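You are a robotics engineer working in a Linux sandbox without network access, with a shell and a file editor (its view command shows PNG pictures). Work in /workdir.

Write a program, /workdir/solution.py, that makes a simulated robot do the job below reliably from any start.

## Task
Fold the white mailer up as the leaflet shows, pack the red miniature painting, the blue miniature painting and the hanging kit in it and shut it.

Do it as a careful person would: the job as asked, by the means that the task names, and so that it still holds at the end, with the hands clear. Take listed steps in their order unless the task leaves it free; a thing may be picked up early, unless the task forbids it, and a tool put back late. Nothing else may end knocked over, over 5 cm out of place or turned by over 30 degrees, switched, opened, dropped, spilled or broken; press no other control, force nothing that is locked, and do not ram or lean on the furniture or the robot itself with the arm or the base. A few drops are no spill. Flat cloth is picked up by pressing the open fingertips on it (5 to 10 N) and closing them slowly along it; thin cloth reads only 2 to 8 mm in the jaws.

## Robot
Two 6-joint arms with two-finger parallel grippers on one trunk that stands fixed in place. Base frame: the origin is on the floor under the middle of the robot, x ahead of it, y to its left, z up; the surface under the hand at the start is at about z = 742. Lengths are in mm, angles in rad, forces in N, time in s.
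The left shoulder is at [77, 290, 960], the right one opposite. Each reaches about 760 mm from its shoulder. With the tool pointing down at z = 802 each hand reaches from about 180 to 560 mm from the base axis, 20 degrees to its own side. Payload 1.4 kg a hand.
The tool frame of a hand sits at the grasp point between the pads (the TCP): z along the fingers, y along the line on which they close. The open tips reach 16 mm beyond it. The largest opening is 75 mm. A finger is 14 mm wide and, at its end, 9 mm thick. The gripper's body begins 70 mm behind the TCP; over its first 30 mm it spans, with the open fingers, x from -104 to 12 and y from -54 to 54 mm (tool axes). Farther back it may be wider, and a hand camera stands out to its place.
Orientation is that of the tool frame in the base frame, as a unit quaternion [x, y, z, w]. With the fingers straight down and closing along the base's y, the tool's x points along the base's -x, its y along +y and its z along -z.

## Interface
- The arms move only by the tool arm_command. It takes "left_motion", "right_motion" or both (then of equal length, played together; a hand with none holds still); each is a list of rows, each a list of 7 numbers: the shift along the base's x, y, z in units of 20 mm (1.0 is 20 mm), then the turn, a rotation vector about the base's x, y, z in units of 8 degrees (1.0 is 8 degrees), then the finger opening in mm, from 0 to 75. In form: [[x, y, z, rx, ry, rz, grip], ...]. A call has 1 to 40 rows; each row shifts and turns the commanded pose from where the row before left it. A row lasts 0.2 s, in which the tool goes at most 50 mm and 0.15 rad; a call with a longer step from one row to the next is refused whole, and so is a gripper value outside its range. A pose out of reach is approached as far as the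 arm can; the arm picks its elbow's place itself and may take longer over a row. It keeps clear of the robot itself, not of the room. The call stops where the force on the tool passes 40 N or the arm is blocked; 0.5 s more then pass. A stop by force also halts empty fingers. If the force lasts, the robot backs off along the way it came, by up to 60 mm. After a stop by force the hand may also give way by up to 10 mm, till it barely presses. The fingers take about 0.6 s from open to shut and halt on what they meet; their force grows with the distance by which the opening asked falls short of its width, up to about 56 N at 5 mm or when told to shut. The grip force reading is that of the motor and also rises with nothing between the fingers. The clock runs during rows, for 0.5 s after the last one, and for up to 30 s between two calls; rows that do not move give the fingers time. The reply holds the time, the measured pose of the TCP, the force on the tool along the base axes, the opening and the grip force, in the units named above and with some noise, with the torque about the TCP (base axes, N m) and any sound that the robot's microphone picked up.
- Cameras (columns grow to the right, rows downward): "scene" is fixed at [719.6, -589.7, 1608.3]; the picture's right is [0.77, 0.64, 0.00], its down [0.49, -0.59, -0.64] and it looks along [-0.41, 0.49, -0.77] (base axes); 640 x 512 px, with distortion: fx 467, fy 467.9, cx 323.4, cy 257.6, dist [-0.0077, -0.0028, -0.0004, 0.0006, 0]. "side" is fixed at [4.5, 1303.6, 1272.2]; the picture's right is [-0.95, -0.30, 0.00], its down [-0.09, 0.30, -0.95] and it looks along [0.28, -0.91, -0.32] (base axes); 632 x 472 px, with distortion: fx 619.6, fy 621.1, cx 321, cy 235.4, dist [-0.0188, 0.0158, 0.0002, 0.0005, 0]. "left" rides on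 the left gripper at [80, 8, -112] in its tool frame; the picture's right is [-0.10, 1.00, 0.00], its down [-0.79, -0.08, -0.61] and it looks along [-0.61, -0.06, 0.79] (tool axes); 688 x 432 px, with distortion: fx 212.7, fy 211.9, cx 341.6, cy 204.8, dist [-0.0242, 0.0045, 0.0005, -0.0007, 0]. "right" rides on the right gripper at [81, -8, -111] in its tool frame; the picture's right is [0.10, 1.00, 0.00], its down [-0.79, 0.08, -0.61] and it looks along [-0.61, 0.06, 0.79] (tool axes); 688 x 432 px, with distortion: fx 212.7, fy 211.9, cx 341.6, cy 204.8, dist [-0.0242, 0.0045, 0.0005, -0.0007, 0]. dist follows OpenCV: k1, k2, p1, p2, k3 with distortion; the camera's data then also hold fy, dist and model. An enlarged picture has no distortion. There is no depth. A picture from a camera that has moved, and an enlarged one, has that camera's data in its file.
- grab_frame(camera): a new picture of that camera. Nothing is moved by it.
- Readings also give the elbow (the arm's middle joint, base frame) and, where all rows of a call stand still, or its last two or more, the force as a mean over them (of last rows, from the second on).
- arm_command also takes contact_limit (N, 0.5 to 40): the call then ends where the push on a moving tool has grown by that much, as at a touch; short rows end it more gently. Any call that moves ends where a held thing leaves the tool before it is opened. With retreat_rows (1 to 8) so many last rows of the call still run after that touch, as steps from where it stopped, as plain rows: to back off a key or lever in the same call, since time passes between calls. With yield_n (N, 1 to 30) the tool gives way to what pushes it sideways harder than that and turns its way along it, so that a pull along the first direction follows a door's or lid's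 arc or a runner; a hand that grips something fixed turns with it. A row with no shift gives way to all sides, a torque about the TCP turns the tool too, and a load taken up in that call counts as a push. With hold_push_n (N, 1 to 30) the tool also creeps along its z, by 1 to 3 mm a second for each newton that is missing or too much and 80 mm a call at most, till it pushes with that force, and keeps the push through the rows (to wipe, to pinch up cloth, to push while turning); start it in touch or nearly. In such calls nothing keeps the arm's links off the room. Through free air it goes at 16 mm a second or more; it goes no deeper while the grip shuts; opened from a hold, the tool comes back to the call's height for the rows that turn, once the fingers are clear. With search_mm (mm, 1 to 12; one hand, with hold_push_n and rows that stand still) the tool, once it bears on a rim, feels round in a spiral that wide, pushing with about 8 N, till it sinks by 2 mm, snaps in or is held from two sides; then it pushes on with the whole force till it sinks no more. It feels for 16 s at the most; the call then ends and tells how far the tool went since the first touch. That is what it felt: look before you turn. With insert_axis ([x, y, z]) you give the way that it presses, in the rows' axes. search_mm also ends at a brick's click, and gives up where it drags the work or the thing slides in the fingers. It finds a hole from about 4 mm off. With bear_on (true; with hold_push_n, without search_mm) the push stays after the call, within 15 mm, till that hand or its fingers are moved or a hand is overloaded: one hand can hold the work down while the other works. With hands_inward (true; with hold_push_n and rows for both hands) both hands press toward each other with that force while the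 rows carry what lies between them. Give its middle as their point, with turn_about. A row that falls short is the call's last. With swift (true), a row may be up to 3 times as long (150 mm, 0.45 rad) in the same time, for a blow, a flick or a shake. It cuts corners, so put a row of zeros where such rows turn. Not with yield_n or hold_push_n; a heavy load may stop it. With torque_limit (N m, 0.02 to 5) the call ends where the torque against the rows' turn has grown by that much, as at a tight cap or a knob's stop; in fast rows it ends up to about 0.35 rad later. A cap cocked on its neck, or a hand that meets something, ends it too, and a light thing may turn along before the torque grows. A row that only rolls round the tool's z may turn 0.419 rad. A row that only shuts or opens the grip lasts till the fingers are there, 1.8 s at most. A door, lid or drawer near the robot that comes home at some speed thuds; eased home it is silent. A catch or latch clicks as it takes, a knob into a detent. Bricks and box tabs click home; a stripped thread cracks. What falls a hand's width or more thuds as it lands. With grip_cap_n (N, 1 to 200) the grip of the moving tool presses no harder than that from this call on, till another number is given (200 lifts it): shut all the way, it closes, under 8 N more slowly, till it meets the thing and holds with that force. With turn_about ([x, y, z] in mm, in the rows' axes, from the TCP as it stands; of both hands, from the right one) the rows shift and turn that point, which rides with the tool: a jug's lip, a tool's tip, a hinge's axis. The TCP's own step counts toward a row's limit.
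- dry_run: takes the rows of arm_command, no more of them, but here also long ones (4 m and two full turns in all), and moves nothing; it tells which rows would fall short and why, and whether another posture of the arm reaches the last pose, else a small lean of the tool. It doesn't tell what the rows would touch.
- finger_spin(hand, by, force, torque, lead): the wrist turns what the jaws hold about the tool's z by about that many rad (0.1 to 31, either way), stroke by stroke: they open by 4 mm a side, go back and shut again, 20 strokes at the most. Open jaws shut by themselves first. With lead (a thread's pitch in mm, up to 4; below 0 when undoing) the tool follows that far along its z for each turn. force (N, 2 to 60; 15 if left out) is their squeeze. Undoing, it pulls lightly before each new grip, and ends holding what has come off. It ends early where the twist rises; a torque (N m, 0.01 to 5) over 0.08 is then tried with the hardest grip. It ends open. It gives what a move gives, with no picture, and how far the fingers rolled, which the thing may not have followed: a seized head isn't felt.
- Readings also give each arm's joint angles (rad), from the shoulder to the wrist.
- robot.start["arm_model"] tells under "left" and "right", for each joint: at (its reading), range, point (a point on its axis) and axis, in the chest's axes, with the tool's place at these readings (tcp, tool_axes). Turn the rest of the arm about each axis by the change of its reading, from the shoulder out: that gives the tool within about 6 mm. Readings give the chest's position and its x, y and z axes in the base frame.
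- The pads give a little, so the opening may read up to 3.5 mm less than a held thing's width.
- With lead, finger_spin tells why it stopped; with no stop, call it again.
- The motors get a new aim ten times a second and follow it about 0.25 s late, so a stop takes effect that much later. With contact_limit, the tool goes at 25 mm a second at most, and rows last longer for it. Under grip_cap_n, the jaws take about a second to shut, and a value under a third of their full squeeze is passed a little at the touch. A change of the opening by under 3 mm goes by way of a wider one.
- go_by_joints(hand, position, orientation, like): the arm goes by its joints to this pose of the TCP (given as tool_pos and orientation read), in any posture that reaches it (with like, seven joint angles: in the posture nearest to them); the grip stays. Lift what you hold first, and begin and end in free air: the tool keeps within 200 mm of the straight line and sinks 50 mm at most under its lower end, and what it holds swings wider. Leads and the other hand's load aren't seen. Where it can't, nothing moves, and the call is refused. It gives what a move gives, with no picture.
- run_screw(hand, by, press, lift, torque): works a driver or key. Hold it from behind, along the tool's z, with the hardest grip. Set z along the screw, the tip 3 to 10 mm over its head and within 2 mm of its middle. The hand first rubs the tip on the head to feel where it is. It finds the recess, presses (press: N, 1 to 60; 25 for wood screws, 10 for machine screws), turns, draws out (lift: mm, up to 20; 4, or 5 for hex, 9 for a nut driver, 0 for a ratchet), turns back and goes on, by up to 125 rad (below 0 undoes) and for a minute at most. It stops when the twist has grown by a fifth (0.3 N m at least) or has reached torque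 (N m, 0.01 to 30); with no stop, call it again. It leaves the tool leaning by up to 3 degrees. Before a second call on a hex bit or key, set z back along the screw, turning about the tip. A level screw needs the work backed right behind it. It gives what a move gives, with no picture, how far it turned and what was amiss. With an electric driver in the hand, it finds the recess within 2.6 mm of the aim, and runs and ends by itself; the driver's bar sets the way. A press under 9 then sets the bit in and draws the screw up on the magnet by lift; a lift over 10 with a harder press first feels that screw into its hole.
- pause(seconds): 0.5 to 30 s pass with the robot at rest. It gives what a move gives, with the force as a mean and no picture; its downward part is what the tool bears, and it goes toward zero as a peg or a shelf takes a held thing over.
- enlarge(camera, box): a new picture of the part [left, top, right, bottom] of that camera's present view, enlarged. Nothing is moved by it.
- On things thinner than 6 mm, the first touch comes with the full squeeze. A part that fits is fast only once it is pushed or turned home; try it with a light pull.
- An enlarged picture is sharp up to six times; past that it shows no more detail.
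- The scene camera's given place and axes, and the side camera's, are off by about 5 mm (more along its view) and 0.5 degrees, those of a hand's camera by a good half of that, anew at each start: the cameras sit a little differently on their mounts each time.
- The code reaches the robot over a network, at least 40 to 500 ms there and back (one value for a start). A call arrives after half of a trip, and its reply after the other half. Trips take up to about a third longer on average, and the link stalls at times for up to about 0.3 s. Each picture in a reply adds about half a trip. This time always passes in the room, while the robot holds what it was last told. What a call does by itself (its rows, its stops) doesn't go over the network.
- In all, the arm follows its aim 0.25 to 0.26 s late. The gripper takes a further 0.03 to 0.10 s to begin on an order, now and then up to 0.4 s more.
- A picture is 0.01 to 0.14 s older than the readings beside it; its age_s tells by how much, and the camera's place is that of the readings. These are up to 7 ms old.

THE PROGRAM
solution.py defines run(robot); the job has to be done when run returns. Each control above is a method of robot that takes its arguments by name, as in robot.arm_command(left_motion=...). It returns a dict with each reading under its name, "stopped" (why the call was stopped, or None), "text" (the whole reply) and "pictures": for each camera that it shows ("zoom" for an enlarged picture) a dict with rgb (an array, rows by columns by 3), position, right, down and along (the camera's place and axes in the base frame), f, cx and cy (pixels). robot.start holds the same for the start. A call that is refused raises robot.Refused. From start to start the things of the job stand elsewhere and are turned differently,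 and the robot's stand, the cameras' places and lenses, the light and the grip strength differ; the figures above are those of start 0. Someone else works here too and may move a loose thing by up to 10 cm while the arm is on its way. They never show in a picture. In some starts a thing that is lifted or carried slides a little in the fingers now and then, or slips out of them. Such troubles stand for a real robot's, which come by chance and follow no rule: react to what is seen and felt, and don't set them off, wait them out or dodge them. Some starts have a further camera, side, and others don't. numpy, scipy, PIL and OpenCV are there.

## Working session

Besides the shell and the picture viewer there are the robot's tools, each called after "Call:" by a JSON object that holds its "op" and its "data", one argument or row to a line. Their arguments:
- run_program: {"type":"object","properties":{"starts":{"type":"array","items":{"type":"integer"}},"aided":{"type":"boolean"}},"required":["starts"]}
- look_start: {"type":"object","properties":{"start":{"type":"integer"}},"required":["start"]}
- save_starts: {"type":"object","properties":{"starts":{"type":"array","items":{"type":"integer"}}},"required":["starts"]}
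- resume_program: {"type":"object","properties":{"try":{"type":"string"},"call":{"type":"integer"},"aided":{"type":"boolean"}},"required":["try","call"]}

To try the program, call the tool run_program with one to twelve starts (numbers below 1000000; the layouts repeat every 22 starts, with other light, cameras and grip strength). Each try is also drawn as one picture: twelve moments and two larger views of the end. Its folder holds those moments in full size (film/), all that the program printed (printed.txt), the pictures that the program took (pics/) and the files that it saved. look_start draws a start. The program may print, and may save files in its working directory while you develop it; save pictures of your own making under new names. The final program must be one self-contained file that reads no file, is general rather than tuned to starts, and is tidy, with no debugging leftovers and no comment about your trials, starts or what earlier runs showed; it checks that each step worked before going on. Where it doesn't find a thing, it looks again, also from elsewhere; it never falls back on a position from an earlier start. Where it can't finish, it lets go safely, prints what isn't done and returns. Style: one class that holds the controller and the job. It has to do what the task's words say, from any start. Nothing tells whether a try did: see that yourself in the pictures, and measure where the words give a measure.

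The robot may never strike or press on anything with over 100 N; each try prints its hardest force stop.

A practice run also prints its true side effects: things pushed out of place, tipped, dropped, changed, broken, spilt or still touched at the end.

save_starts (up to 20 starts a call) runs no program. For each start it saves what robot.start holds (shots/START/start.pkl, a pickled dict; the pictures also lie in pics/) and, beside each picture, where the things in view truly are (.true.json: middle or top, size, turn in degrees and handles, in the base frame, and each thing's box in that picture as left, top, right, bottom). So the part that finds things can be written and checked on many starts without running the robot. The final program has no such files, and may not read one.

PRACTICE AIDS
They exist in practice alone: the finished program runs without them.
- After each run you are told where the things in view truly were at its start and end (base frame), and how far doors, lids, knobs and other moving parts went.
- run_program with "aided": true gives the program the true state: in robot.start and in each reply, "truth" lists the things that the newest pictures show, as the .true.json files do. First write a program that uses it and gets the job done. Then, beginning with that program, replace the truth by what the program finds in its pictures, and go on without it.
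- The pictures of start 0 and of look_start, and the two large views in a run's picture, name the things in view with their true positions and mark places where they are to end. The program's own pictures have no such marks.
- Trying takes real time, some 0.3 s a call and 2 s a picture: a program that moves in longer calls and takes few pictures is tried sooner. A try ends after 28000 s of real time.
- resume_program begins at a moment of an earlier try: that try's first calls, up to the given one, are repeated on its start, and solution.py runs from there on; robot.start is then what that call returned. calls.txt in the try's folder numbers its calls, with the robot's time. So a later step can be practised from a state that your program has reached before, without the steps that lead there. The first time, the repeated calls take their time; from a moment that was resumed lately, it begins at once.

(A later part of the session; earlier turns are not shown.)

```bash
cd /workdir; cat src/a_head.py src/b_ctl.py
```

```text
"""Folds the white mailer, packs the two paintings and the hanging kit into it and shuts it.

Room frame: x to the robot's right, y ahead of it, z up from the table (mm, degrees).
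Mailer frame: origin under the middle of its floor, x to its right wall, y to its back wall.
"""
import contextlib
import itertools
import re
from collections import namedtuple

import cv2
import numpy as np
from scipy.ndimage import map_coordinates
from scipy.signal import fftconvolve
from scipy.spatial.distance import cdist
from scipy.spatial.transform import Rotation


def rot(vector):
    return cv2.Rodrigues(np.array(vector, float))[0]


def unrot(matrix):
    return Rotation.from_matrix(matrix[:3, :3]).as_rotvec()


def spin(axis, degrees):
    return rot(np.eye(3)['xyz'.index(axis)] * np.radians(degrees))


def pose(turn, place):
    matrix = np.eye(4)
    matrix[:3, :3], matrix[:3, 3] = turn, place
    return matrix


def flat(x, y, heading=0.0):
    """A pose on the table."""
    return pose(spin('z', heading), (x, y, 0))


def up(height):
    return pose(np.eye(3), (0, 0, height))


def unflat(matrix):
    return np.array([matrix[0, 3], matrix[1, 3], np.degrees(np.arctan2(matrix[1, 0], matrix[0, 0]))])


def carry(matrix, points):
    return np.asarray(points, float) @ matrix[:3, :3].T + matrix[:3, 3]


def polar(radius, degrees):
    return radius * np.array([np.cos(np.radians(degrees)), np.sin(np.radians(degrees))])


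def wrap(degrees, period=360):
    return (degrees + period / 2) % period - period / 2


def refine(misses, guess, rounds, soft):
    """Least squares that heeds misses beyond `soft` less and less. Gives the fit, its misses and its weight matrix."""
    guess = np.array(guess, float)
    for _ in range(rounds):
        now = misses(guess)
        heed = 1 / np.sqrt(1 + (now / soft) ** 2)
        slopes = np.array([(misses(guess + 0.01 * unit) - now) * 100 * heed for unit in np.eye(len(guess))])
        weight = slopes @ slopes.T + 1e-6 * np.eye(len(guess))
        guess -= np.linalg.solve(weight, slopes @ (now * heed))
    return guess, misses(guess), weight


def mirrored(half):
    return half + [(-x, y) for x, y in half[::-1] if x]


inv = np.linalg.inv
norm = np.linalg.norm

HANDS = ('left', 'right')
SIGN = {'left': -1, 'right': 1}
OTHER = {'left': 'right', 'right': 'left'}
ROOM = pose(spin('z', -90), (0, 0, 742))  # the room frame in the robot's base frame
JOINTS = [0, 1, 3, 4, 5, 6]
SPRINGS = np.array([80, 80, 80, 10, 10, 10])  # stiffness of the joints, N m per rad
FRICTION = np.radians([.15, .35, .22, .25, .23, .2])  # the lag that their friction causes
DOWN = np.array([[0., -1, 0], [-1, 0, 0], [0, 0, -1]])  # fingers down, camera toward the robot
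TIP = 16.0  # from the TCP to the fingertips
PAD = 8.4  # thickness of a fingertip
CARD = 2.8
WALL = 73.0
LEAFLET = (420, 193)  # width and depth of the leaflet's stand
CELL = 5
TABLE = np.stack(np.meshgrid(np.arange(-800, 801, CELL), np.arange(50, 901, CELL), [CARD]), -1)[:, :, 0]

# Where the mailer is worked on: x, y and heading.
SIDEWAYS = (150, 420, 90)
STRAIGHT = (0, 388, 0)
CLOSE_BY = (0, 350, 0)
REST = ((265, 365, 200), 25, 5, -5)  # where the right hand rests and looks from: place, lean, pitch and roll

# The blank, panel by panel: parent, a point of the crease, its axis, outline when flat.
PANELS = {
    'floor': (None, (0, 0), (1, 0), mirrored([(93.5, -56.5), (93.5, 56.5)])),
    'front': ('floor', (0, -56.5), (-1, 0), mirrored(
        [(0, -118.6), (5.4, -120), (9.6, -124), (11.1, -129.6), (90.3, -129.6), (90.3, -56.5)])),
    'back': ('floor', (0, 56.5), (1, 0), mirrored([(90.3, 56.5), (90.3, 130.2)])),
    'lid': ('back', (0, 130), (1, 0), mirrored([(82.6, 130), (82.6, 240.5)])),
    'flap': ('lid', (0, 240.5), (1, 0), mirrored(
        [(77.3, 240.5), (77.3, 286.3), (76, 293), (71.3, 300.7), (64, 305.6), (55, 307.3)]))}
SIDE_PANELS = {
    'front ear': ('front', 90, [(90, -127.5), (117.5, -125.8), (142.2, -111.8), (142.2, -64.2), (138.3, -60.3),
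                                (90, -60.3)]),
    'back ear': ('back', 90, [(90, 60.3), (138.3, 60.3), (142.2, 64.2), (142.2, 111.8), (117.5, 125.8), (90, 127.5)]),
    'outer': ('floor', 93.5, [(93.5, -58), (166.5, -58), (166.5, 58), (93.5, 58)]),
    'top': ('outer', 166.5, [(166.5, -53.7), (173, -53.7), (173, 53.7), (166.5, 53.7)]),
    'inner': ('top', 173, [(173, -53.5), (244, -50.7), (244, -41), (247, -38.5), (247, -21), (244, -18.5),
                           (244, 18.5), (247, 21), (247, 38.5), (244, 41), (244, 50.7), (173, 53.5)]),
    'wing': ('lid', 82.6, [(82.6, 132.8), (92.7, 134.3), (105, 139), (113, 144), (121, 150.6), (135, 164.8),
                           (146, 179.6), (145.8, 210.8), (82.6, 233.6)])}
PANELS.update({
    f'{hand} {name}': (f'{hand} {parent}' if parent in SIDE_PANELS else parent, (SIGN[hand] * crease, 0),
                       (0, -SIGN[hand]), [(SIGN[hand] * x, y) for x, y in outline][::SIGN[hand]])
    for hand in HANDS for name, (parent, crease, outline) in SIDE_PANELS.items()})
LID_PANELS = ['lid', 'flap', 'left wing', 'right wing']

PLAY = {'front': (-4, 120), 'back': (40, 100), 'lid': (-12, 104), 'flap': (-12, 130), 'ear': (-76, 130),
        'outer': (-2, 94), 'top': (-2, 100), 'inner': (-2, 112), 'wing': (-8, 130)}  # the angles that creases may have

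# Points on the card's edges in a view: panel, place in the blank, pixel, outward direction, and whether they are clear.
Contour = namedtuple('Contour', 'panels points pixels outward clear')

# The mailer as views show it: how well they bear it out, the share of its outline found, its pose and its creases.
Fit = namedtuple('Fit', 'evidence share box bend')

# A stop on a hand's way: pose, opening, the force to push with, and where that force acts
# (how far across the jaws, and how far behind the fingertips).
Stop = namedtuple('Stop', 'pose opening push across behind', defaults=(None, (0, 0, 0), 0.0, 0.0))

# What is packed, in this order: size, and colour (hue, its spread, least saturation).
GOODS = {'red miniature painting': ((75, 52, 16), (0, 16, 0.43)),
         'blue miniature painting': ((75, 52, 16), (217, 25, 0.31)),
         'hanging kit': ((70, 44, 16), (50, 10, 0.51))}
LEANS = (0, 12, -12, 24, -24, 36)  # of a hand that takes one of them, along its length
PACKING_LEANS = (18, 12, 24)


class Failure(Exception):
    """A step cannot be done."""


class Packer:
    """The controller of both arms, their eyes, and the job."""

    def __init__(self, robot):
        self.robot = robot
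        self.reading = {key: value for key, value in robot.start.items() if key != 'pictures'}
        self.chain = {hand: self.read_chain(robot.start, hand) for hand in HANDS}
        self.errors = {hand: np.zeros(24) for hand in HANDS}
        self.command = {hand: self.read_pose(hand) for hand in HANDS}
        self.grip = {hand: min(75.0, self.reading[f'{hand}_width']) for hand in HANDS}
        self.droop = {hand: np.zeros(6) for hand in HANDS}
        self.adrift = set()  # hands whose call ended early, so that their commanded pose is known only roughly
        self.tint = {camera: np.ones(3, np.float32) for camera in (*HANDS, 'scene')}  # gains against colour casts
        self.brink = None  # the y of the table's near edge
        self.box = None  # the mailer's pose
        self.bend = dict.fromkeys(PANELS, 0.0)  # the angle of each panel's crease
        self.chart, self.rim_panel, self.rim_point, self.rim_direction = self.survey()
        self.goods = {}  # the poses of the goods that lie on the table
        self.load = None  # the hand that holds one of them, its name, and the grasp
        self.clicks = 0

    # ------------------------------------------------------------ kinematics

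    @staticmethod
    def read_chain(start, hand):
        model = start['arm_model'][hand]
        chest = inv(ROOM) @ pose(np.eye(3), start['chest position'])
        axes = np.array(model['axis'], float)[JOINTS] @ chest[:3, :3].T
        tool = pose(Rotation.from_matrix(np.array(model['tool_axes']).T).as_matrix(), model['tcp'])
        return {'at': np.array(model['at'])[JOINTS], 'range': np.array(model['range'])[JOINTS],
                'points': carry(chest, np.array(model['point'])[JOINTS]),
                'axes': axes / norm(axes, axis=1)[:, None], 'tool': chest @ tool}

    def forward(self, hand, joints):
        """The tool's pose, the joints' axes and a point on each, as the motors have them."""
        chain, link, axes, points = self.chain[hand], np.eye(4), [], []
        for axis, point, angle in zip(chain['axes'], chain['points'], joints - chain['at']):
            axes.append(link[:3, :3] @ axis)
            points.append(carry(link, point))
            turn = rot(axis * angle)
            link = link @ pose(turn, point - turn @ point)
        return link @ chain['tool'], np.array(axes), np.array(points)

    def inverse(self, hand, goal, joints=None):
        """Joint angles for a pose, and the miss that is left."""
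        limits = self.chain[hand]['range']
        joints = np.array([0.5, 0.5, 1.4, 1.0, 1.55, 0.5]) if joints is None else joints.copy()
        for _ in range(60):
            tool, axes, points = self.forward(hand, joints)
            miss = np.r_[goal[:3, 3] - tool[:3, 3], 200 * unrot(goal[:3, :3] @ tool[:3, :3].T)]
            if norm(miss) < 0.05:
                break
            jacobian = np.vstack([np.cross(axes, tool[:3, 3] - points).T, 200 * axes.T])
            step = np.linalg.solve(jacobian.T @ jacobian + 25 * np.eye(6), jacobian.T @ miss)
            before = joints
            joints = np.clip(joints + step * min(1, 0.4 / np.abs(step).max()), limits[:, 0] + .06, limits[:, 1] - .06)
            if np.abs(joints - before).max() < 1e-4:
                break
        return joints, norm(miss)

    def true_pose(self, hand, joints, errors=None):
        """The tool's pose with the joints' offsets, their sag and the shoulder's misplacement."""
        errors = self.errors[hand] if errors is None else errors
        tool, axes, points = self.forward(hand, joints)
        order = np.arange(6)[:, None]
        levers = (carry(tool, (-44, 0, -110)) - points + (order < 3) * (points[3] - points)
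                  + (order < 2) * 1.3 * (points[2] - points))
        load = (axes * np.cross(levers, (0, 0, -1))).sum(1) / 100
        turn, middle = rot(np.radians(errors[12:15])), np.array([0, 400, 0])
        shoulder = pose(turn, middle - turn @ middle + errors[15:18])
        return shoulder @ self.forward(hand, joints + np.radians(errors[:6] + errors[6:12] * load))[0]

    def read_pose(self, hand):
        turn = Rotation.from_quat(self.reading[f'{hand}_orientation']).as_matrix()
        return inv(ROOM) @ pose(turn, self.reading[f'{hand}_tool_pos'])

    def read_joints(self, hand):
        return self.inverse(hand, self.read_pose(hand), np.array(self.reading[f'{hand}_joint angles'])[JOINTS])[0]

    def where(self, hand):
        return self.true_pose(hand, self.read_joints(hand))

    def motor_joints(self, hand, goal):
        """The readings at which the tool truly is at the goal, or as near as it gets, and the miss."""
        joints, asked = None, goal
        for _ in range(3):
            joints, miss = self.inverse(hand, asked, joints)
            asked = goal @ inv(self.true_pose(hand, joints)) @ self.forward(hand, joints)[0]
        return joints, miss

    def wind_up(self, hand, joints, push, across, behind):
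        """How far beyond their angles the soft joints must be sent for a fingertip to push with a force."""
        tool, axes, points = self.forward(hand, joints)
        return np.cross(axes, carry(tool, (0, -SIGN[hand] * across, TIP - behind)) - points) @ push / 1000 / SPRINGS

    def order_pose(self, hand, joints):
        limits = self.chain[hand]['range']
        return self.forward(hand, np.clip(joints, limits[:, 0] + .06, limits[:, 1] - .06))[0]

    def wound(self, hand, stop):
        """The pose that a hand is sent to for a stop."""
        joints = self.inverse(hand, stop.pose)[0]
        return self.order_pose(hand, joints + self.wind_up(hand, joints, stop.push, stop.across, stop.behind))

    @staticmethod
    def aim(hand, place, lean=0.0, pitch=0.0, roll=0.0, across=0.0, back=0.0):
        """A tool pose, written for the right hand and mirrored for the left.

        The fingertips point inward by lean and ahead by pitch; roll turns the camera outward. The point that
        comes to the place lies level with the tips, `across` from the middle of the jaws (outward at roll 0)
        and `back` toward the camera.
        """
        turn = spin('y', lean) @ spin('x', pitch) @ spin('z', roll) @ DOWN
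        goal = pose(turn, np.array(place, float) - turn @ (back, -across, TIP))
        return goal if hand == 'right' else np.diag([-1., 1, 1, 1]) @ goal @ np.diag([1., -1, 1, 1])

    @staticmethod
    def finger_points(opening, spacing=9):
        points = []
        for z in np.arange(TIP, -67, -spacing):
            slope = np.interp(-z, (-16, 15, 37, 49), (-6, -35, -59, -98))
            thick = np.interp(-z, (-16, 55), (PAD, 21))
            points += [(x, side * (opening / 2 + depth), z) for side in (-1, 1) for depth in (0, thick)
                       for x in np.linspace(slope, 6, int((6 - slope) / spacing) + 2)]
        return np.array(points)

    def hull(self, hand, goal, opening):
        """The arm at a pose as parts made of balls (middles, radius); None if it is out of reach."""
        joints, miss = self.inverse(hand, goal)
        if miss > 1:
            return None
        _, axes, points = self.forward(hand, joints)

        def block(low, high):
            return carry(goal, list(itertools.product(*(np.linspace(a, b, int((b - a) / 15) + 2)
                                                        for a, b in zip(low, high)))))

        return {'fingers': (carry(goal, self.finger_points(opening)), 0),
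                'body': (block((-101, -51, -97), (9, 51, -73)), 4),
                'camera': (block((76, -17, -134), (100, 17, -110)), 4),
                'bracket': (carry(goal, np.linspace((-20, 0, -150), (80, 0, -135), 8)), 10),
                'motor': (carry(goal, np.linspace((-44, 0, -110), (-44, 0, -200), 7)), 32),
                'wrist': (np.r_[np.linspace(points[4] - 20 * axes[4], points[4], 3),
                                np.linspace(points[3] - 20 * axes[3], points[3] + 20 * axes[3], 4)], 35),
                'forearm': (np.linspace(points[2], points[3], 12), 30)}

    @staticmethod
    def gap(one, other):
        """The distance between two hulls."""
        return min(cdist(a, b).min() - r - s for a, r in one.values() for b, s in other.values())

    @staticmethod
    def trunk_gap(hull):
        low, high = np.array([-400, -110, 98]), np.array([400, 145, 131])
        return min(norm(np.maximum(0, np.maximum(low - points, points - high)), axis=1).min() - radius
                   for part, (points, radius) in hull.items() if part != 'forearm')

    def margin(self, hand, goal, opening=0):
        """How much room an arm has at a pose: to the trunk, to the table and to its joints' ends."""
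        hull = self.hull(hand, goal, opening)
        if hull is None:
            return -99.0
        joints, (low, high) = self.inverse(hand, goal)[0], self.chain[hand]['range'].T
        return min(self.trunk_gap(hull) - 18, 3 * np.degrees(np.minimum(joints - low, high - joints).min() - .06),
                   *(points[:, 2].min() - radius for part, (points, radius) in hull.items() if part != 'fingers'))

    # ------------------------------------------------------------ motion

    def call(self, control, **arguments):
        reply = getattr(self.robot, control)(**arguments)
        self.reading.update({key: value for key, value in reply.items() if key != 'pictures'})
        self.clicks += reply['text'].count('click')
        self.note('reply', control, reply)
        return reply

    def rows(self, hand, stops, step, turn):
        """The rows that lead through the stops, each with the number of its stop."""
        rows, here, grip = [], self.command[hand], self.grip[hand]
        for number, (goal, opening) in enumerate(stops):
            grip = grip if opening is None else opening
            shift = ROOM[:3, :3] @ (goal[:3, 3] - here[:3, 3])
            twist = ROOM[:3, :3] @ unrot(goal[:3, :3] @ here[:3, :3].T)
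            count = int(max(1, np.ceil(norm(shift) / step), np.ceil(norm(twist) / turn)))
            row = [*(shift / count / 20).tolist(), *(np.degrees(twist) / count / 8).tolist(), float(grip)]
            rows += [(row, number)] * count
            here = goal
        return rows

    def play(self, stops, step=30, turn=0.13, **options):
        """Takes the motors through their stops; False if the call ended early.

        Card that leaves the jaws ends a call too, and then the hands go on to the stops that are left.
        """
        rows = {hand: self.rows(hand, path, step, turn) for hand, path in stops.items()}
        count = max(map(len, rows.values()))
        rows = {hand: part + [([0.0] * 6 + part[-1][0][6:], part[-1][1])] * (count - len(part))
                for hand, part in rows.items()}
        for first in range(0, count, 40):
            motions = {f'{hand}_motion': [row for row, _ in part[first:first + 40]] for hand, part in rows.items()}
            reply = self.call('arm_command', **motions, **options)
            short = re.search(r'\(row (\d+):[^)]*short by', reply['text'])
            ended = short or re.search(r'row (\d+)', reply['stopped'] or '')
            done = min(count, first + (int(ended[1]) if ended else 40))
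            for hand, part in rows.items():
                for row, _ in part[first:done]:
                    twist, shift = np.radians(row[3:6]) * 8 @ ROOM[:3, :3], 20 * np.array(row[:3]) @ ROOM[:3, :3]
                    self.command[hand] = pose(rot(twist) @ self.command[hand][:3, :3], self.command[hand][:3, 3] + shift)
                    self.grip[hand] = row[6]
            if reply['stopped']:
                self.command, self.adrift = {hand: self.read_pose(hand) for hand in HANDS}, set(HANDS)
            if short or reply['stopped']:
                self.adrift |= set(stops)
                return 'left the tool' in (reply['stopped'] or '') and self.play(
                    {hand: path[rows[hand][done - 1][1]:] for hand, path in stops.items()}, step, turn, **options)
        return True

    def orders(self, hand, path, frame=np.eye(4)):
        """For each stop: the joint angles that are wanted, those to be sent to get them, and the opening."""
        orders, before = [], self.read_joints(hand)
        for stop in path if isinstance(path, list) else [path]:
            stop = Stop(*stop) if isinstance(stop, tuple) else Stop(stop)
            wanted, miss = self.motor_joints(hand, frame @ stop.pose)
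            if miss > 30:
                raise Failure(f'a place is out of reach of the {hand} hand')
            wind_up = self.wind_up(hand, wanted, frame[:3, :3] @ stop.push, stop.across, stop.behind)
            orders.append((wanted, wanted + self.lag(hand, wanted - before) + wind_up, stop.opening))
            before = wanted
        return orders

    def move(self, paths, frame=np.eye(4), settle=0, **options):
        """Moves hands through true poses, given in the frame. A stop is a pose or a Stop."""
        orders = {hand: self.orders(hand, path, frame) for hand, path in paths.items()}
        arrived = self.play({hand: [(self.order_pose(hand, sent), opening) for _, sent, opening in part]
                             for hand, part in orders.items()}, **options)
        for _ in range(settle):
            late = {}
            for hand, (*_, (wanted, sent, _)) in orders.items():
                if norm((self.forward(hand, wanted)[0] - self.read_pose(hand))[:3, 3]) > 1.2:
                    sent += wanted - self.read_joints(hand)
                    late[hand] = [(self.order_pose(hand, sent), None)]
            arrived = arrived and (not late or self.play(late))
        return arrived

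    def way(self, hand, stop, frame=np.eye(4)):
        """Stops on the straight way to a goal, with the wrist turning as its joints allow."""
        stop = Stop(*stop) if isinstance(stop, tuple) else Stop(stop)
        here, goal = self.where(hand), frame @ stop.pose
        start, end = self.read_joints(hand), self.motor_joints(hand, goal)[0]
        return [Stop(pose(self.true_pose(hand, start + share * (end - start))[:3, :3],
                          here[:3, 3] + share * (goal - here)[:3, 3]), stop.opening)
                for share in np.linspace(0, 1, int(np.abs(end - start).max() / 0.8) + 2)[1:]]

    def travel(self, goals, frame=np.eye(4), **options):
        """Takes free hands straight to their goals."""
        for hand in goals:
            expected = self.order_pose(hand, self.read_joints(hand) + self.droop[hand])
            if hand in self.adrift or norm((expected - self.command[hand])[:3, 3]) > 8:
                self.anchor(hand)
        return self.move({hand: self.way(hand, stop, frame) for hand, stop in goals.items()},
                         step=45, turn=0.14, **options)

    def can_do(self, *turns):
        """Asks the robot whether the hands could take these turns, each a hand and its stops, one after the other."""
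        motions = {f'{hand}_motion': [] for hand in HANDS}
        for hand, path in turns:
            try:
                stops = [(self.order_pose(hand, sent), 0) for _, sent, _ in self.orders(hand, path)]
            except Failure:
                return False
            rows = [row for row, _ in self.rows(hand, stops, 1000, 3)]
            motions[f'{hand}_motion'] += rows
            motions[f'{OTHER[hand]}_motion'] += [[0.0] * 7] * len(rows)
        return 'short' not in self.call('dry_run', **motions)['text']

    def lag(self, hand, travel):
        """By how much the joints, held back by friction and weight, end short of their orders."""
        return self.droop[hand] + FRICTION * np.tanh(travel / 0.004)

    def anchor(self, hand):
        """Orders a free hand to its own place in absolute terms, so that its commanded pose is known exactly."""
        goal = self.order_pose(hand, self.read_joints(hand) + self.droop[hand])
        place = ROOM @ goal
        self.call('go_by_joints', hand=hand, position=place[:3, 3].tolist(),
                  orientation=Rotation.from_matrix(place[:3, :3]).as_quat().tolist(),
                  like=self.reading[f'{hand}_joint angles'])
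        self.command[hand] = goal
        self.adrift -= {hand}

    def shift(self, offsets, opening=None, **options):
        """Moves hands by offsets in the room, from where they were last sent."""
        return self.play({hand: [(pose(np.eye(3), offset) @ self.command[hand], opening)]
                          for hand, offset in offsets.items()}, **options)

    def jaws(self, hand, opening, force=200):
        """Opens or shuts the jaws and tells how wide they then are."""
        self.play({hand: [(self.command[hand], opening)] * 2}, grip_cap_n=force)
        return self.reading[f'{hand}_width']
```

```bash
cd /workdir; cat src/e_fold.py
```

```text
    # ------------------------------------------------------------ folding

    @staticmethod
    def sided(hand, x, y, heading=0.0):
        """A frame on the table, written for the right hand and mirrored for the left."""
        return flat(SIGN[hand] * x, y, SIGN[hand] * heading)

    def press(self, hand, goal, frame, push, opening=None, across=0.0):
        """Comes down on a pose from just above it, then builds up a downward push without sliding."""
        self.move({hand: (up(12) @ goal, opening)}, frame, settle=2)
        self.move({hand: [up(-6) @ goal] * 3}, frame, step=7)
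        return self.move({hand: Stop(goal, None, (0, 0, -push), across)}, frame, step=8)

    def standing(self, hand, point, lean, pitch, roll):
        """The pose at which shut fingertips stand on a point of the mailer's upper face."""
        x, y, _ = carry(self.box, (*point, 0))
        goal = self.aim(hand, (SIGN[hand] * x, y, CARD), lean, pitch, roll)
        return up(np.abs(goal[2, :2]) @ (6, PAD)) @ goal

    def pinning(self, hand, goal):
        """A place above a standing pose, and the stop that presses there as hard as the soft wrist allows."""
        joints = self.motor_joints(hand, goal)[0]
        sag = norm((self.order_pose(hand, joints + self.wind_up(hand, joints, (0, 0, -15), 0, 0)) - goal)[:3, 3]) / 15
        return up(50) @ goal @ up(-35), Stop(goal, None, (0, 0, -min(24, 105 / sag)))

    def card(self, bend, names=PANELS):
        """Panels at the given angles as a hull."""
        poses, parts = self.panel_poses({**self.bend, **bend}), {}
        for name in names:
            rim = self.rim(name, 8)[0]
            rings = [rim.mean(0) + share * (rim[::skip] - rim.mean(0)) for share, skip in ((1, 1), (.7, 2), (.35, 4))]
            parts[name] = carry(self.box @ poses[name], np.concatenate(rings)), CARD / 2
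        return parts

    @staticmethod
    def on_side(outer, rolled, along, off):
        """(x, z) of a point on the right side's inner wall, `off` from its outer face."""
        whole = outer + rolled
        return (np.array([93.5, CARD / 2]) + polar(73, outer) + polar(6.5, outer + rolled / 2)
                + polar(along, whole) + polar(off, whole - 90))

    def finger(self, hand, place, push, lean, pitch, roll):
        """A stop with the inner edge of the shut fingertips at (x, z), pushing with a force in that plane."""
        across = -PAD * np.sign(np.cos(np.radians(roll)))
        return Stop(self.aim(hand, (place[0], 0, place[1]), lean, pitch, roll, across), 0,
                    (SIGN[hand] * push[0], 0, push[1]), across)

    def behind(self, hand, angle, normal, axial, *stance):
        """A stop with the fingers behind the edge of a wall whose crease is the frame's y axis."""
        place = polar(WALL, angle) + polar(CARD / 2, angle - 90) + (0, CARD / 2) - polar(18, max(90, angle))
        return self.finger(hand, place, polar(normal, angle + 90) - polar(axial, angle), *stance)

    def on_front(self, hand, lean, pitch, roll, radius=42, tilt=0, push=(0, 0)):
        """A stop with the front wall between the jaws and the floor tilted up about its back crease."""
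        x, z = polar(113, tilt) + polar(radius, 90 - lean)
        goal = flat(0, 56.5, -90 * SIGN[hand]) @ self.aim(hand, (x, 0, z), lean, pitch, roll)
        return Stop(goal, None, (0, -push[0], push[1]))

    def behind_back(self, angle, lean, normal, axial):
        """A stop with the left fingertips behind the back wall, just below the lid's crease."""
        stop = self.finger('left', polar(62, angle) + polar(CARD / 2, angle - 90) + (0, CARD / 2),
                           polar(normal, angle + 90) - polar(axial, angle), lean, 10, 0)
        frame = flat(0, 56.5, -90)
        return stop._replace(pose=frame @ stop.pose, push=frame[:3, :3] @ stop.push)

    def lifting(self, hand, side, *stance):
        """The moves that flick the front wall up by friction on its edge, and those that then bend it over."""
        def at(x, z, lean=-3, push=(0, 0)):
            return self.finger(hand, (x, z), push, lean, *stance)

        def placed(along, stops):
            frame = self.box @ flat(side * along, -56.5, -90 * SIGN[hand])
            return [stop._replace(pose=frame @ stop.pose, push=frame[:3, :3] @ stop.push) for stop in stops]

        flick = placed(-26, [at(81, 60), at(81, 8), at(81, -4), at(73, -1, -3, (-8.5, -4)), at(73, -1, -3, (-6.5, -4)),
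                             at(73, 10, -3, (-6.5, 0))]
                       + [at(*polar(WALL, angle), lean, polar(normal, angle + 90) - polar(6, angle))
                          for angle, normal, lean in ((25, 1.7, 0), (52, 2.7, 5))] + [at(66, 38, 5), at(85, 25, 8)])
        stroke = placed(60, [at(85, 60, 8), at(85, 25, 8), at(82, 8, 8)] + [self.behind(hand, *stop, *stance) for stop in (
            (22, 0, 3, 8), (45, 2.4, 3, 10), (70, 3.4, 1, 12), (95, 5, 1, 15), (108, 6, 2, 15), (85, 2, 0, 15),
            (50, 0, 0, 12))] + [at(60, 110, 8)])
        return flick, stroke

    def plan_front(self, tried):
        """Ways to lift the front wall, best first: the stances, the lifting hand, its moves, and the other's."""
        swept = [self.card({'front': angle}, ('front', 'left front ear', 'right front ear')) for angle in (60, 90, 120)]
        lifts, plans = [], []
        for lift in itertools.product(HANDS, (1, -1), (-8, -20, 5, 20), (0, 180)):
            flick, stroke = self.lifting(*lift)
            keys = [flick[1], flick[7], stroke[2], stroke[7]]
            room = min(30, *(self.margin(lift[0], stop.pose) for stop in keys)) - abs(lift[2] + 5) / 5
            landing = carry(flick[2].pose, (0, -SIGN[lift[0]] * flick[2].across, TIP))
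            if not -12 < landing[1] - self.brink < 10:  # else the finger would catch on the table's edge
                lifts.append((room, lift, flick, stroke))
        for room, lift, flick, stroke in sorted(lifts, key=lambda lift: -lift[0])[:8]:
            hand, side = lift[:2]
            lifters = [self.hull(hand, self.wound(hand, stop), 0) for stop in (flick[4], flick[7], stroke[7])]
            for stance in itertools.product((55, 40, 20), (0, 25, -20), (0, 45)):
                goal = self.standing(OTHER[hand], (-42 * side, 22), *stance)
                above, pin = self.pinning(OTHER[hand], goal)
                holders = [self.hull(OTHER[hand], place, 0) for place in (goal, self.wound(OTHER[hand], pin))]
                if all(lifters) and all(holders):
                    gaps = [(self.gap(holder, lifter) - 45) / 2 for lifter in lifters for holder in holders]
                    gaps += [2 * self.gap(holders[0], card) for card in swept] + [self.trunk_gap(holders[1]) - 10]
                    gaps += [self.margin(OTHER[hand], place) for place in (goal, above)]
                    worth = min(room, *gaps) - pin.push[2] - 6 * tried.count(lift) - 10 * tried.count(stance)
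                    plans.append((worth, [lift, stance], hand, flick, stroke, above, pin))
        return sorted(plans, key=lambda plan: -plan[0])

    def lift_front(self, hand, flick, stroke, above, pin):
        holder = OTHER[hand]
        self.travel({holder: (above, 0)})
        if self.press(holder, pin.pose, np.eye(4), -pin.push[2]):
            if self.bend['front'] < 15:
                self.travel({hand: flick[0]})
                self.move({hand: flick[1]}, settle=1)
                for first, last, step in ((2, 3, 5), (3, 5, 12), (5, 8, 6), (8, 10, 15)):
                    self.move({hand: flick[first:last]}, step=step)
                self.note('flicked')
            else:
                self.travel({hand: stroke[0]})
            self.move({hand: stroke[1:3]}, step=20)
            self.move({hand: stroke[3:8]}, step=12)
            self.note('stroked')
            self.move({hand: stroke[8:]}, step=20)
        self.move({holder: [pin.pose, up(12) @ pin.pose, above]})

    def shove(self):
        """Slides and turns the flat mailer toward a handier pose, with the fingertips of both hands standing on it."""
        x, y, heading = unflat(self.box)
        way = np.array([60 - x, max(415, self.brink + 165) - y])
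        way *= np.clip(norm(way), 30, 70) / norm(way)
        self.slide(flat(x + way[0], y + way[1], heading + np.clip(np.clip(heading, -120, 130) - heading, -25, 25)))

    def slide(self, box):
        starts = {hand: self.aim(hand, (SIGN[hand] * self.box[0, 3] + 80, self.box[1, 3], CARD + 4), 30, 10, 45)
                  for hand in HANDS}
        ends = {hand: box @ inv(self.box) @ start for hand, start in starts.items()}
        ways = {hand: (ends[hand] - starts[hand])[:2, 3] for hand in HANDS}
        self.travel({hand: (up(30) @ start, 0) for hand, start in starts.items()})
        self.move(starts, step=10)
        self.move({hand: [Stop(starts[hand], None, (0, 0, -6)), Stop(ends[hand], None, (*(way * 2.5 / norm(way)), -6))]
                   for hand, way in ways.items()}, step=10)
        self.move({hand: [end, up(40) @ end] for hand, end in ends.items()}, step=10)
        self.box = box
        self.note('shoved')

    def raise_front(self):
        """Lifts the front wall off the table and creases it, so that the mailer can be held by it."""
        tried = []
        for attempt in range(9):
            plans = self.plan_front(tried) if attempt % 3 < 2 or self.bend['front'] > 15 else []
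            for worth, stances, hand, flick, stroke, above, pin in plans[:40]:
                if self.can_do((OTHER[hand], self.way(OTHER[hand], above) + [pin.pose, pin]),
                               (hand, self.way(hand, flick[0]) + flick[1:] + stroke)):
                    tried += stances
                    self.note('plan', worth, stances, pin.push)
                    self.lift_front(hand, flick, stroke, above, pin)
                    self.look({'front': 55})
                    break
            else:
                self.shove()
                self.recheck('front')
            if self.bend['front'] > 45:
                return
        raise Failure('the front wall could not be lifted')

    def route(self, goal):
        """Poses of the mailer on its way to a goal: it first slides there, then turns."""
        start = unflat(self.box)
        count, turn = int(norm(goal[:2] - start[:2]) / 40) + 1, wrap(goal[2] - start[2])
        slide = np.linspace(start, (*goal[:2], start[2]), count + 1)
        return [flat(*place) for place in np.r_[slide, np.linspace(slide[-1], slide[-1] + (0, 0, turn),
                                                                   int(abs(turn) / 6) + 2)[1:]]]

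    def has_card(self, hand):
        return 1 < self.reading[f'{hand}_width'] < 6

    def pinch_front(self, hand, pitch, roll):
        lean = np.clip(88 - self.bend['front'], 0, 30)
        self.travel({hand: (self.on_front(hand, lean, pitch, roll, 115).pose, 55)}, self.box)
        self.move({hand: self.on_front(hand, lean, pitch, roll)}, self.box, settle=1)
        self.jaws(hand, 0)

    def pull(self, hand, pitch, roll, route, lean):
        """Takes the mailer along a route by its front wall, lifted a little."""
        grip = self.on_front(hand, lean, pitch, roll).pose
        self.move({hand: [up(8) @ place @ grip for place in route + route[-1:]] + [route[-1] @ grip]}, step=25, turn=.1)
        self.box = route[-1]

    def release_front(self, hand, pitch, roll, lean):
        self.jaws(hand, 45)
        self.move({hand: self.on_front(hand, lean, pitch, roll, 115)}, self.box)

    def drag(self, goal, last, hands, keep):
        """Brings the mailer to a goal in as many grips as it takes. With `keep`, the last grip stays."""
        for _ in range(8):
            if not keep and self.lies_at(goal, 20, 8):
                return
            if self.bend['front'] < 40:
                self.raise_front()
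            route, lean = self.route(np.array(goal, float)), np.clip(88 - self.bend['front'], 0, 20)

            def length(stance):
                return len(list(itertools.takewhile(lambda place: min(
                    self.margin(stance[0], place @ self.on_front(stance[0], lean, *stance[1:], radius).pose, 45)
                    for radius in (42, 115)) > 8, route)))

            stances = [last] + list(itertools.product(hands, (0, 15, -15, 30), (180, 0)))
            stance = last if length(last) == len(route) else max(stances, key=length)
            hand, count = stance[0], length(stance)
            self.note('drag', stance, count, len(route))
            if not count:
                break
            self.travel({OTHER[hand]: self.aim(OTHER[hand], (420, 300, 230), 0, 0, 20)})
            self.pinch_front(*stance)
            if self.has_card(hand):
                self.pull(*stance, route[:count], lean)
                self.bend['front'] = 90 - lean
            if keep and stance == last and count == len(route) and self.has_card(hand):
                self.look({}, [OTHER[hand]])
                arrived, self.box = self.lies_at(goal, 14, 7), route[-1]
                if arrived:
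                    return
            self.release_front(*stance, lean)
            self.recheck('front')
        raise Failure('the mailer could not be turned')

    def fold_back(self):
        """The right hand holds the front wall throughout; the lid points to the left."""
        crease = self.box @ flat(0, 56.5, -90)

        def tilted(tilt, lean, normal=0):
            return self.on_front('right', lean, 30, 0, 42, tilt, polar(normal, tilt + 90))

        def left(x, z, lean, pitch=0):
            return self.aim('left', (x, 0, z), lean, pitch, 0, PAD)

        if self.bend['back'] < 25:
            self.travel({'left': (left(60, 80, 48), 0)}, crease)
            self.press('left', left(32, 4, 52), crease, 15)
            self.move({'right': [tilted(30, 0, 1.5), tilted(60, -5, 2.5), tilted(85, -12, 4), tilted(100, -16, 4.5)]},
                      self.box, step=15, turn=.08)
            self.note('rolled')
            self.move({'right': [tilted(80, -8, 2), tilted(50, 0)]}, self.box, step=20, turn=.1)
            self.move({'left': [left(32, 8, 52), left(130, 45, 52), left(270, 60, 58, 10), left(280, 20, 58, 10)]},
                      crease, step=40)
            self.move({'right': [tilted(25, 0), tilted(0, 0)]}, self.box, step=20, turn=.1)
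        else:
            self.travel({'left': (left(280, 40, 58, 10), 0)}, crease)
        self.move({'right': tilted(0, -5, -4)}, self.box, step=20, turn=.1)
        self.note('down')
        self.move({'left': left(110, 20, 60, 10)}, crease, step=40)
        for *stop, lean, against in ((45, 60, 0, 0, -5, 0), (70, 58, 2, 1.5, -5, 1), (92, 50, 5, 3, -3, 3),
                                     (115, 40, 6, 3, 20, 2), (140, 30, 7, 2, 48, 0), (168, 25, 10, 0, 55, 0)):
            self.move({'left': self.behind_back(*stop),
                       'right': self.on_front('right', lean, 30, 0, push=(-against, -5))}, self.box, step=15, turn=.08)
        self.note('over')
        self.call('pause', seconds=30)
        self.move({'left': [self.behind_back(*stop) for stop in ((140, 30, 3, 0), (110, 42, 1, 0), (80, 50, 0, 0))]
                   + [flat(0, 56.5, -90) @ left(45, 20, 50, 10)]}, self.box)
        self.note('back set')

    def fold_front(self):
        """The left fingertips stand on the table behind the back wall, so that the mailer cannot slide."""
        self.press('left', self.aim('left', (16, 0, 0), 50, 10, 0, PAD), self.box @ flat(0, 56.5, -90), 12)
        self.move({'right': [self.on_front('right', lean, 30, 0, push=(0, -push))
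                             for lean, push in ((20, 3), (-22, 6), (10, 2))]}, self.box, step=15, turn=.1)
        self.release_front('right', 30, 0, 10)
        self.note('free')
        crease = self.box @ flat(25, -56.5, -90)
        self.move({'right': [(self.aim('right', (75, 0, z), 5, 15), 0) for z in (95, 40)]}, crease)
        for stop in ((60, 0, 0, 5), (78, 2.5, 2, 3), (97, 5, 3.5, 5), (120, 6, 3, 12), (145, 7, 2, 18), (168, 8.5, 1, 20)):
            self.move({'right': self.behind('right', *stop, 15, 0)}, crease, step=12, turn=.08)
        self.note('over')
        self.call('pause', seconds=30)
        self.move({'right': [self.behind('right', *stop, 15, 0) for stop in ((140, 3, 0, 18), (110, 1, 0, 12), (80, 0, 0, 5))]
                   + [self.aim('right', (30, 0, 120), 5, 15)]}, crease)
        self.note('front set')
        self.move({'left': [self.box @ flat(0, 56.5, -90) @ self.aim('left', (x, 0, z), 50, 10, 0, PAD)
                            for x, z in ((16, 0), (30, 15), (120, 80))]})

    def stand_walls(self):
        """Stands the back and the front wall up."""
        ears = {f'{hand} {wall} ear': -22 for hand in HANDS for wall in ('front', 'back')}
        for _ in range(3):
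            self.drag(SIDEWAYS, ('right', 30, 0), HANDS[::-1], True)
            self.fold_back()
            self.fold_front()
            self.look({'back': 85, 'front': 92, **ears})
            if self.bend['back'] > 68 and self.bend['front'] > 72:
                self.mark('walls')
                self.drag(STRAIGHT, ('right', 0, 180), ['right'], False)
                self.recheck(*ears)
                return
        raise Failure('the front and back walls do not stay up')

    def touch(self, hand, point, normal, push, lean, pitch=0.0, roll=0.0, opening=0.0, finger=0):
        """A stop with fingertips on a face with this normal, pushing into it; written for the right hand.

        It is both fingertips, shut, or one of them (finger 1: the outer or far one, -1: the other).
        """
        axes, across = self.aim('right', (0, 0, 0), lean, pitch, roll)[:3, :2], finger * (opening + PAD) / 2
        middle = point + axes @ (np.clip(3 * normal @ axes, -1, 1) * (6, PAD / 2 if finger else PAD))
        return Stop(self.aim(hand, middle, lean, pitch, roll, across), opening, -push * normal * (SIGN[hand], 1, 1), across)

    def on_panel(self, hand, name, bend, x, y, off, push, *stance, face=-1):
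        """A stop on a panel's outer face (-1) or its inner one, at a point of the blank; written for the right hand."""
        bend = {**self.bend, **{key.replace(hand, 'right'): self.bend[key] for key in PANELS if hand in key}, **bend}
        motion = self.panel_poses(bend)[name]
        return self.touch(hand, carry(motion, (x, y, face * (CARD / 2 + off))), face * motion[:3, 2], push, *stance)

    def on_wall(self, hand, angle):
        """The pose for holding the front wall, leaning at this angle, near the hand's own end of it."""
        return self.box @ pose(spin('x', 90 - angle), (0, -56.5, CARD / 2)) @ self.aim(hand, (50, 0, 50), 42, 0, 90)

    def grab_front(self, hand, place):
        """Takes hold of the front wall, stands it upright, slides the mailer to its place and presses it down there."""
        for _ in range(3):
            goal = self.on_wall(hand, self.bend['front'])
            self.travel({hand: (up(60) @ goal, 60)})
            self.move({hand: goal}, settle=2)
            self.jaws(hand, 0)
            if self.has_card(hand):
                stops = [goal, self.on_wall(hand, 87)]
                self.bend['front'] = 87
                if self.lies_at(place, 7, 3):
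                    self.move({hand: [Stop(stop, None, (0, 0, -8)) for stop in stops]}, step=8)
                    return
                self.box = flat(*place)
                self.move({hand: [up(2) @ stop for stop in stops[1:] + [self.on_wall(hand, 87)] * 2]}, step=15)
                self.bear_down(hand)
                self.look({}, [OTHER[hand]])
                if self.has_card(hand):
                    return
            self.let_go(hand)
            self.recheck('front')
        raise Failure('the front wall could not be gripped')

    def bear_down(self, hand):
        self.move({hand: Stop(self.on_wall(hand, 87), None, (0, 0, -8))}, step=10)

    def let_go(self, hand):
        goal = self.on_wall(hand, 87)
        self.move({hand: [goal, (goal, 50), (goal, 50), (goal, 50), up(70) @ goal]})

    def fold_back_ear(self, hand):
        """Swings the ear round. The hand leans well out till its finger plates are ahead of the lid's wing."""
        angles, *course = np.transpose([(-15, 14, 54, 0, 3), (10, 15, 55, 6, 0), (35, 17, 53, 18, -9),
                                        (60, 19, 50, 29, -14), (85, 24, 52, 38, -15), (110, 31, 52, 46, -12),
                                        (128, 35, 48, 49, -4), (145, 30, 30, 47, 3), (162, 20, 14, 45, 2)])

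        def at(angle, off=0, force=1):
            height, *stance = (np.interp(angle, angles, values) for values in course)
            stop = self.on_panel(hand, 'right back ear', {'right back ear': angle}, 131, 56.5 + height, off,
                                 force * (0.8 + angle / 75), *stance)
            return stop._replace(push=stop.push + (0, 0, force * np.interp(angle, (0, 30, 90, 140), (0, 1, 1, 0))))

        start = self.bend[f'{hand} back ear']
        first = at(start, 13, 0).pose
        self.travel({hand: (up(25) @ first @ up(-80), 0)}, self.box)
        self.move({hand: first}, self.box, settle=1)
        self.move({hand: [at(start)] + [at(angle) for angle in angles[1:] if angle > start]}, self.box, step=12, turn=.1)
        self.note('back ear over')
        self.call('pause', seconds=3)
        self.move({hand: [at(145, 0, .5), at(128, 0, 0), at(110, 2, 0), at(85, 8, 0), at(85, 14, 0).pose @ up(-90)]},
                  self.box, step=15)
        self.note('back ear set')

    def fold_front_ear(self, hand):
        """Swings the ear round with the far finger of the open jaws, then squeezes it against its wall.

        While the ear points toward the robot, the finger meets its tip, which sticks, and follows the tip's arc.
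        """
        def at(angle, force, off=0, lift=0):
            if angle > 5:
                place = (*((90, -56.5) + polar(40, angle) + polar(CARD / 2 + off, angle - 90)), 35 + lift)
            else:
                place = (*((77 + angle / 5, -61 - off) + polar(52, angle)), 30 + lift)
            push, across = polar(force, angle + 90), 37.5 + PAD * (1 + np.cos(np.radians(angle))) / 2
            goal = self.aim(hand, place, 45, 0, 90, across, -6 * np.sin(np.radians(angle)))
            return Stop(goal, 75, (SIGN[hand] * push[0], push[1], 0), across)

        start = self.bend[f'{hand} front ear']
        stops = ((-45, 1), (-28, 1), (-12, 1.2), (4, 1.2), (35, 1.4), (70, 2.2), (100, 2.6), (130, 3))
        self.travel({hand: at(start, 0, 18, 80)}, self.box)
        self.move({hand: at(start, 0, 18)}, self.box, settle=1)
        self.move({hand: [at(start, 0)] + [at(*stop) for stop in stops if stop[0] > start + 4]}, self.box, step=12)
        self.move({hand: [(self.aim(hand, (x, -55, 35), 45, 0, 90), opening)
                          for x, opening in ((58, 60), (55, 40), (55, 20))]}, self.box, step=8)
        self.jaws(hand, 0, 15)
        self.note('front ear over')
        self.move({hand: [(self.aim(hand, (55, -55, z), 45, 0, 90), 75) for z in (35, 35, 35, 35, 110)]
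                   + [self.aim(hand, (200, -30, 120), 45, 0, 45)]}, self.box, grip_cap_n=200)
        self.note('front ear set')

    def tuck_ears(self, hand):
        """Folds in both ears at one end, while the other hand holds the front wall."""
        folds = {f'{hand} back ear': self.fold_back_ear, f'{hand} front ear': self.fold_front_ear}
        for _ in range(7):
            left = [ear for ear in folds if self.bend[ear] < 74]
            if not left:
                return
            folds[left[0]](hand)
            self.look({**{name: self.bend[name] for name in ('back', *folds)}, left[0]: 95}, [hand])
        raise Failure(f'the {left[0]} does not stay in')

    def nudge_back(self, hand):
        """Stands the back wall nearly upright by pushing on the lid's wing."""
        start = self.bend['back']
        face = np.sign(start - 85)

        def at(angle, off=0, push=0, x=122):
            return self.on_panel(hand, 'right wing', {'back': angle}, x, 196, off, push, 50, 8, 0, face=face)

        self.travel({hand: at(start, 25, 0, 185)}, self.box)
        self.move({hand: [at(start, 25), at(start), at(85, 0, .5)]}, self.box, step=12)
        self.move({hand: [at(85 + 9 * face)]}, self.box, step=5)
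        self.move({hand: [at(85 + 9 * face, 5), at(85 + 9 * face, 5, 0, 190)]}, self.box, step=20)
        self.note('nudged')

    def roll_side(self, hand):
        """Scoops the side strip up while the other hand tips the mailer, and rolls it over the ears."""
        def on(outer, rolled, along, lean, opening=0, force=0, drag=0, off=0):
            across, whole = -opening / 2 - np.interp(rolled, (70, 110), (PAD, 0)), outer + rolled
            x, z = self.on_side(outer, rolled, along, CARD / 2 + off)
            push = polar(force, whole + 90) + polar(drag, whole)
            return Stop(self.aim(hand, (x, -8, z), lean, 22, 0, across), opening, (SIGN[hand] * push[0], 0, push[1]), across)

        outer, rolled = self.bend[f'{hand} outer'], self.bend[f'{hand} top'] + self.bend[f'{hand} inner']
        if outer < 25:
            edge, grip = self.box @ self.sided(hand, -93.5, 0), self.on_wall(OTHER[hand], 87)
            self.travel({hand: on(18, 0, 110, 50)}, self.box)
            self.move({OTHER[hand]: [grip, up(1) @ edge @ pose(spin('y', -10 * SIGN[hand]), (0, 0, 0)) @ inv(edge) @ grip]},
                      turn=.06)
            self.move({hand: [on(7, 0, 95, 55), on(9, 0, 42, 55)]}, self.box, step=20)
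            self.move({OTHER[hand]: [grip, Stop(grip, None, (0, 0, -8))]}, turn=.06, step=10)
            self.note('down')
            stops = [(22, 0, 40, 52, 0, 1.8), (38, 0, 36, 45, 0, 1, -.5), (58, 0, 30, 35, 20, 1.4, -1),
                     (76, 0, 26, 28, 45, 1.8, -1), (88, 0, 24, 22, 55, 2)]
            rolled = 0
        else:
            rolled = min(rolled, 100)
            lean = np.interp(outer + rolled, (40, 90, 170), (45, 22, 5))
            self.travel({hand: on(outer, rolled, 26, lean, 55, off=35)}, self.box)
            stops = [(outer, rolled, 26, lean, 55), (88, rolled, 24, np.interp(rolled, (0, 80), (22, 5)), 55, 3)]
        self.move({hand: [on(*stop) for stop in stops]}, self.box, step=12, turn=.08)
        self.note('up')
        for stop in ((15, 24, 22, 55, 7, -3), (32, 23, 20, 55, 12, -3), (55, 24, 13, 55, 9, 0), (80, 24, 5, 55, 8, 2),
                     (100, 24, 2, 55, 8, 3), (118, 28, 0, 55, 9, 3), (137, 33, 0, 52, 8, 3), (157, 36, 0, 38, 5, 2)):
            if stop[0] >= rolled:
                self.move({hand: on(90, *stop)}, self.box, step=10, turn=.08)
                if stop[0] == 100:
                    self.call('pause', seconds=25)
                self.note(f'side {stop[0]}')

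    def lock_side(self, hand):
        """Squeezes the rolled wall until its tabs are over their slots, then strokes them down till they click."""
        def at(z):
            return self.aim(hand, (92, -12, z), -6, 23)

        clicks = self.clicks
        self.move({hand: (at(38), 38)}, self.box, step=6)
        for force in (12, 15, 10, 17):
            self.move({hand: [(at(20), 34)]}, self.box, step=6)
            width = self.jaws(hand, 0, force)
            self.note('squeezed')
            if width < 3:
                break
            if self.clicks == clicks:
                self.move({hand: [Stop(at(16), None, (0, 0, -min(25, 2 * force)))] * 3}, self.box, step=5)
                self.note('stroked')
                self.move({hand: [at(15), (at(15), 24), at(15), at(15)]}, self.box, step=8)
            if self.clicks > clicks:
                break
        self.move({hand: [(at(17), 40), at(17), at(17), at(100)]}, self.box, grip_cap_n=200)

    def seat_side(self, hand):
        """Presses on the ridge of the rolled wall, so that its tabs go all the way home."""
        goal = self.aim(hand, (87, -12, 78), 0, 23)
        self.move({hand: [(up(20) @ goal, 0)] * 4 + [goal]}, self.box, step=10)
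        self.move({hand: [Stop(goal, None, (0, 0, -27))] * 5}, self.box, step=10)
        self.note('seating')
        self.move({hand: [goal, up(25) @ goal]}, self.box, step=15)
        self.note('seated')

    def double_wall(self, hand):
        """Rolls the side strip into a double wall and locks it, while the other hand holds the front wall."""
        rolled = {f'{hand} {name}': 90 for name in ('outer', 'top', 'inner')}
        for _ in range(4):
            for _ in range(3):
                if not 82 < self.bend['back'] < 89.5:
                    self.nudge_back(hand)
                    self.look({'back': 85}, [hand])
            clicks = self.clicks
            self.mark(f'{hand} ears')
            self.roll_side(hand)
            self.lock_side(hand)
            self.seat_side(hand)
            self.look(rolled, [hand])
            if self.clicks > clicks and self.bend[f'{hand} outer'] > 80:
                self.bend.update({**rolled, f'{hand} front ear': 90, f'{hand} back ear': 90})
                return
            self.bear_down(OTHER[hand])
        raise Failure(f'the {hand} wall does not lock')

    def fold_ends(self):
        """Tucks in the four ears, then makes both side walls."""
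        for hand, steps in (('right', [self.tuck_ears]), ('left', [self.tuck_ears, self.double_wall]),
                            ('right', [self.tuck_ears, self.double_wall])):
            self.grab_front(OTHER[hand], STRAIGHT)
            for step in steps:
                step(hand)
            self.let_go(OTHER[hand])
            self.recheck('back', *[f'{side} {wall} ear' for side in HANDS for wall in ('front', 'back')
                                   if self.bend[f'{side} outer'] < 25])
            self.mark(f'{hand} end {len(steps)}')
```

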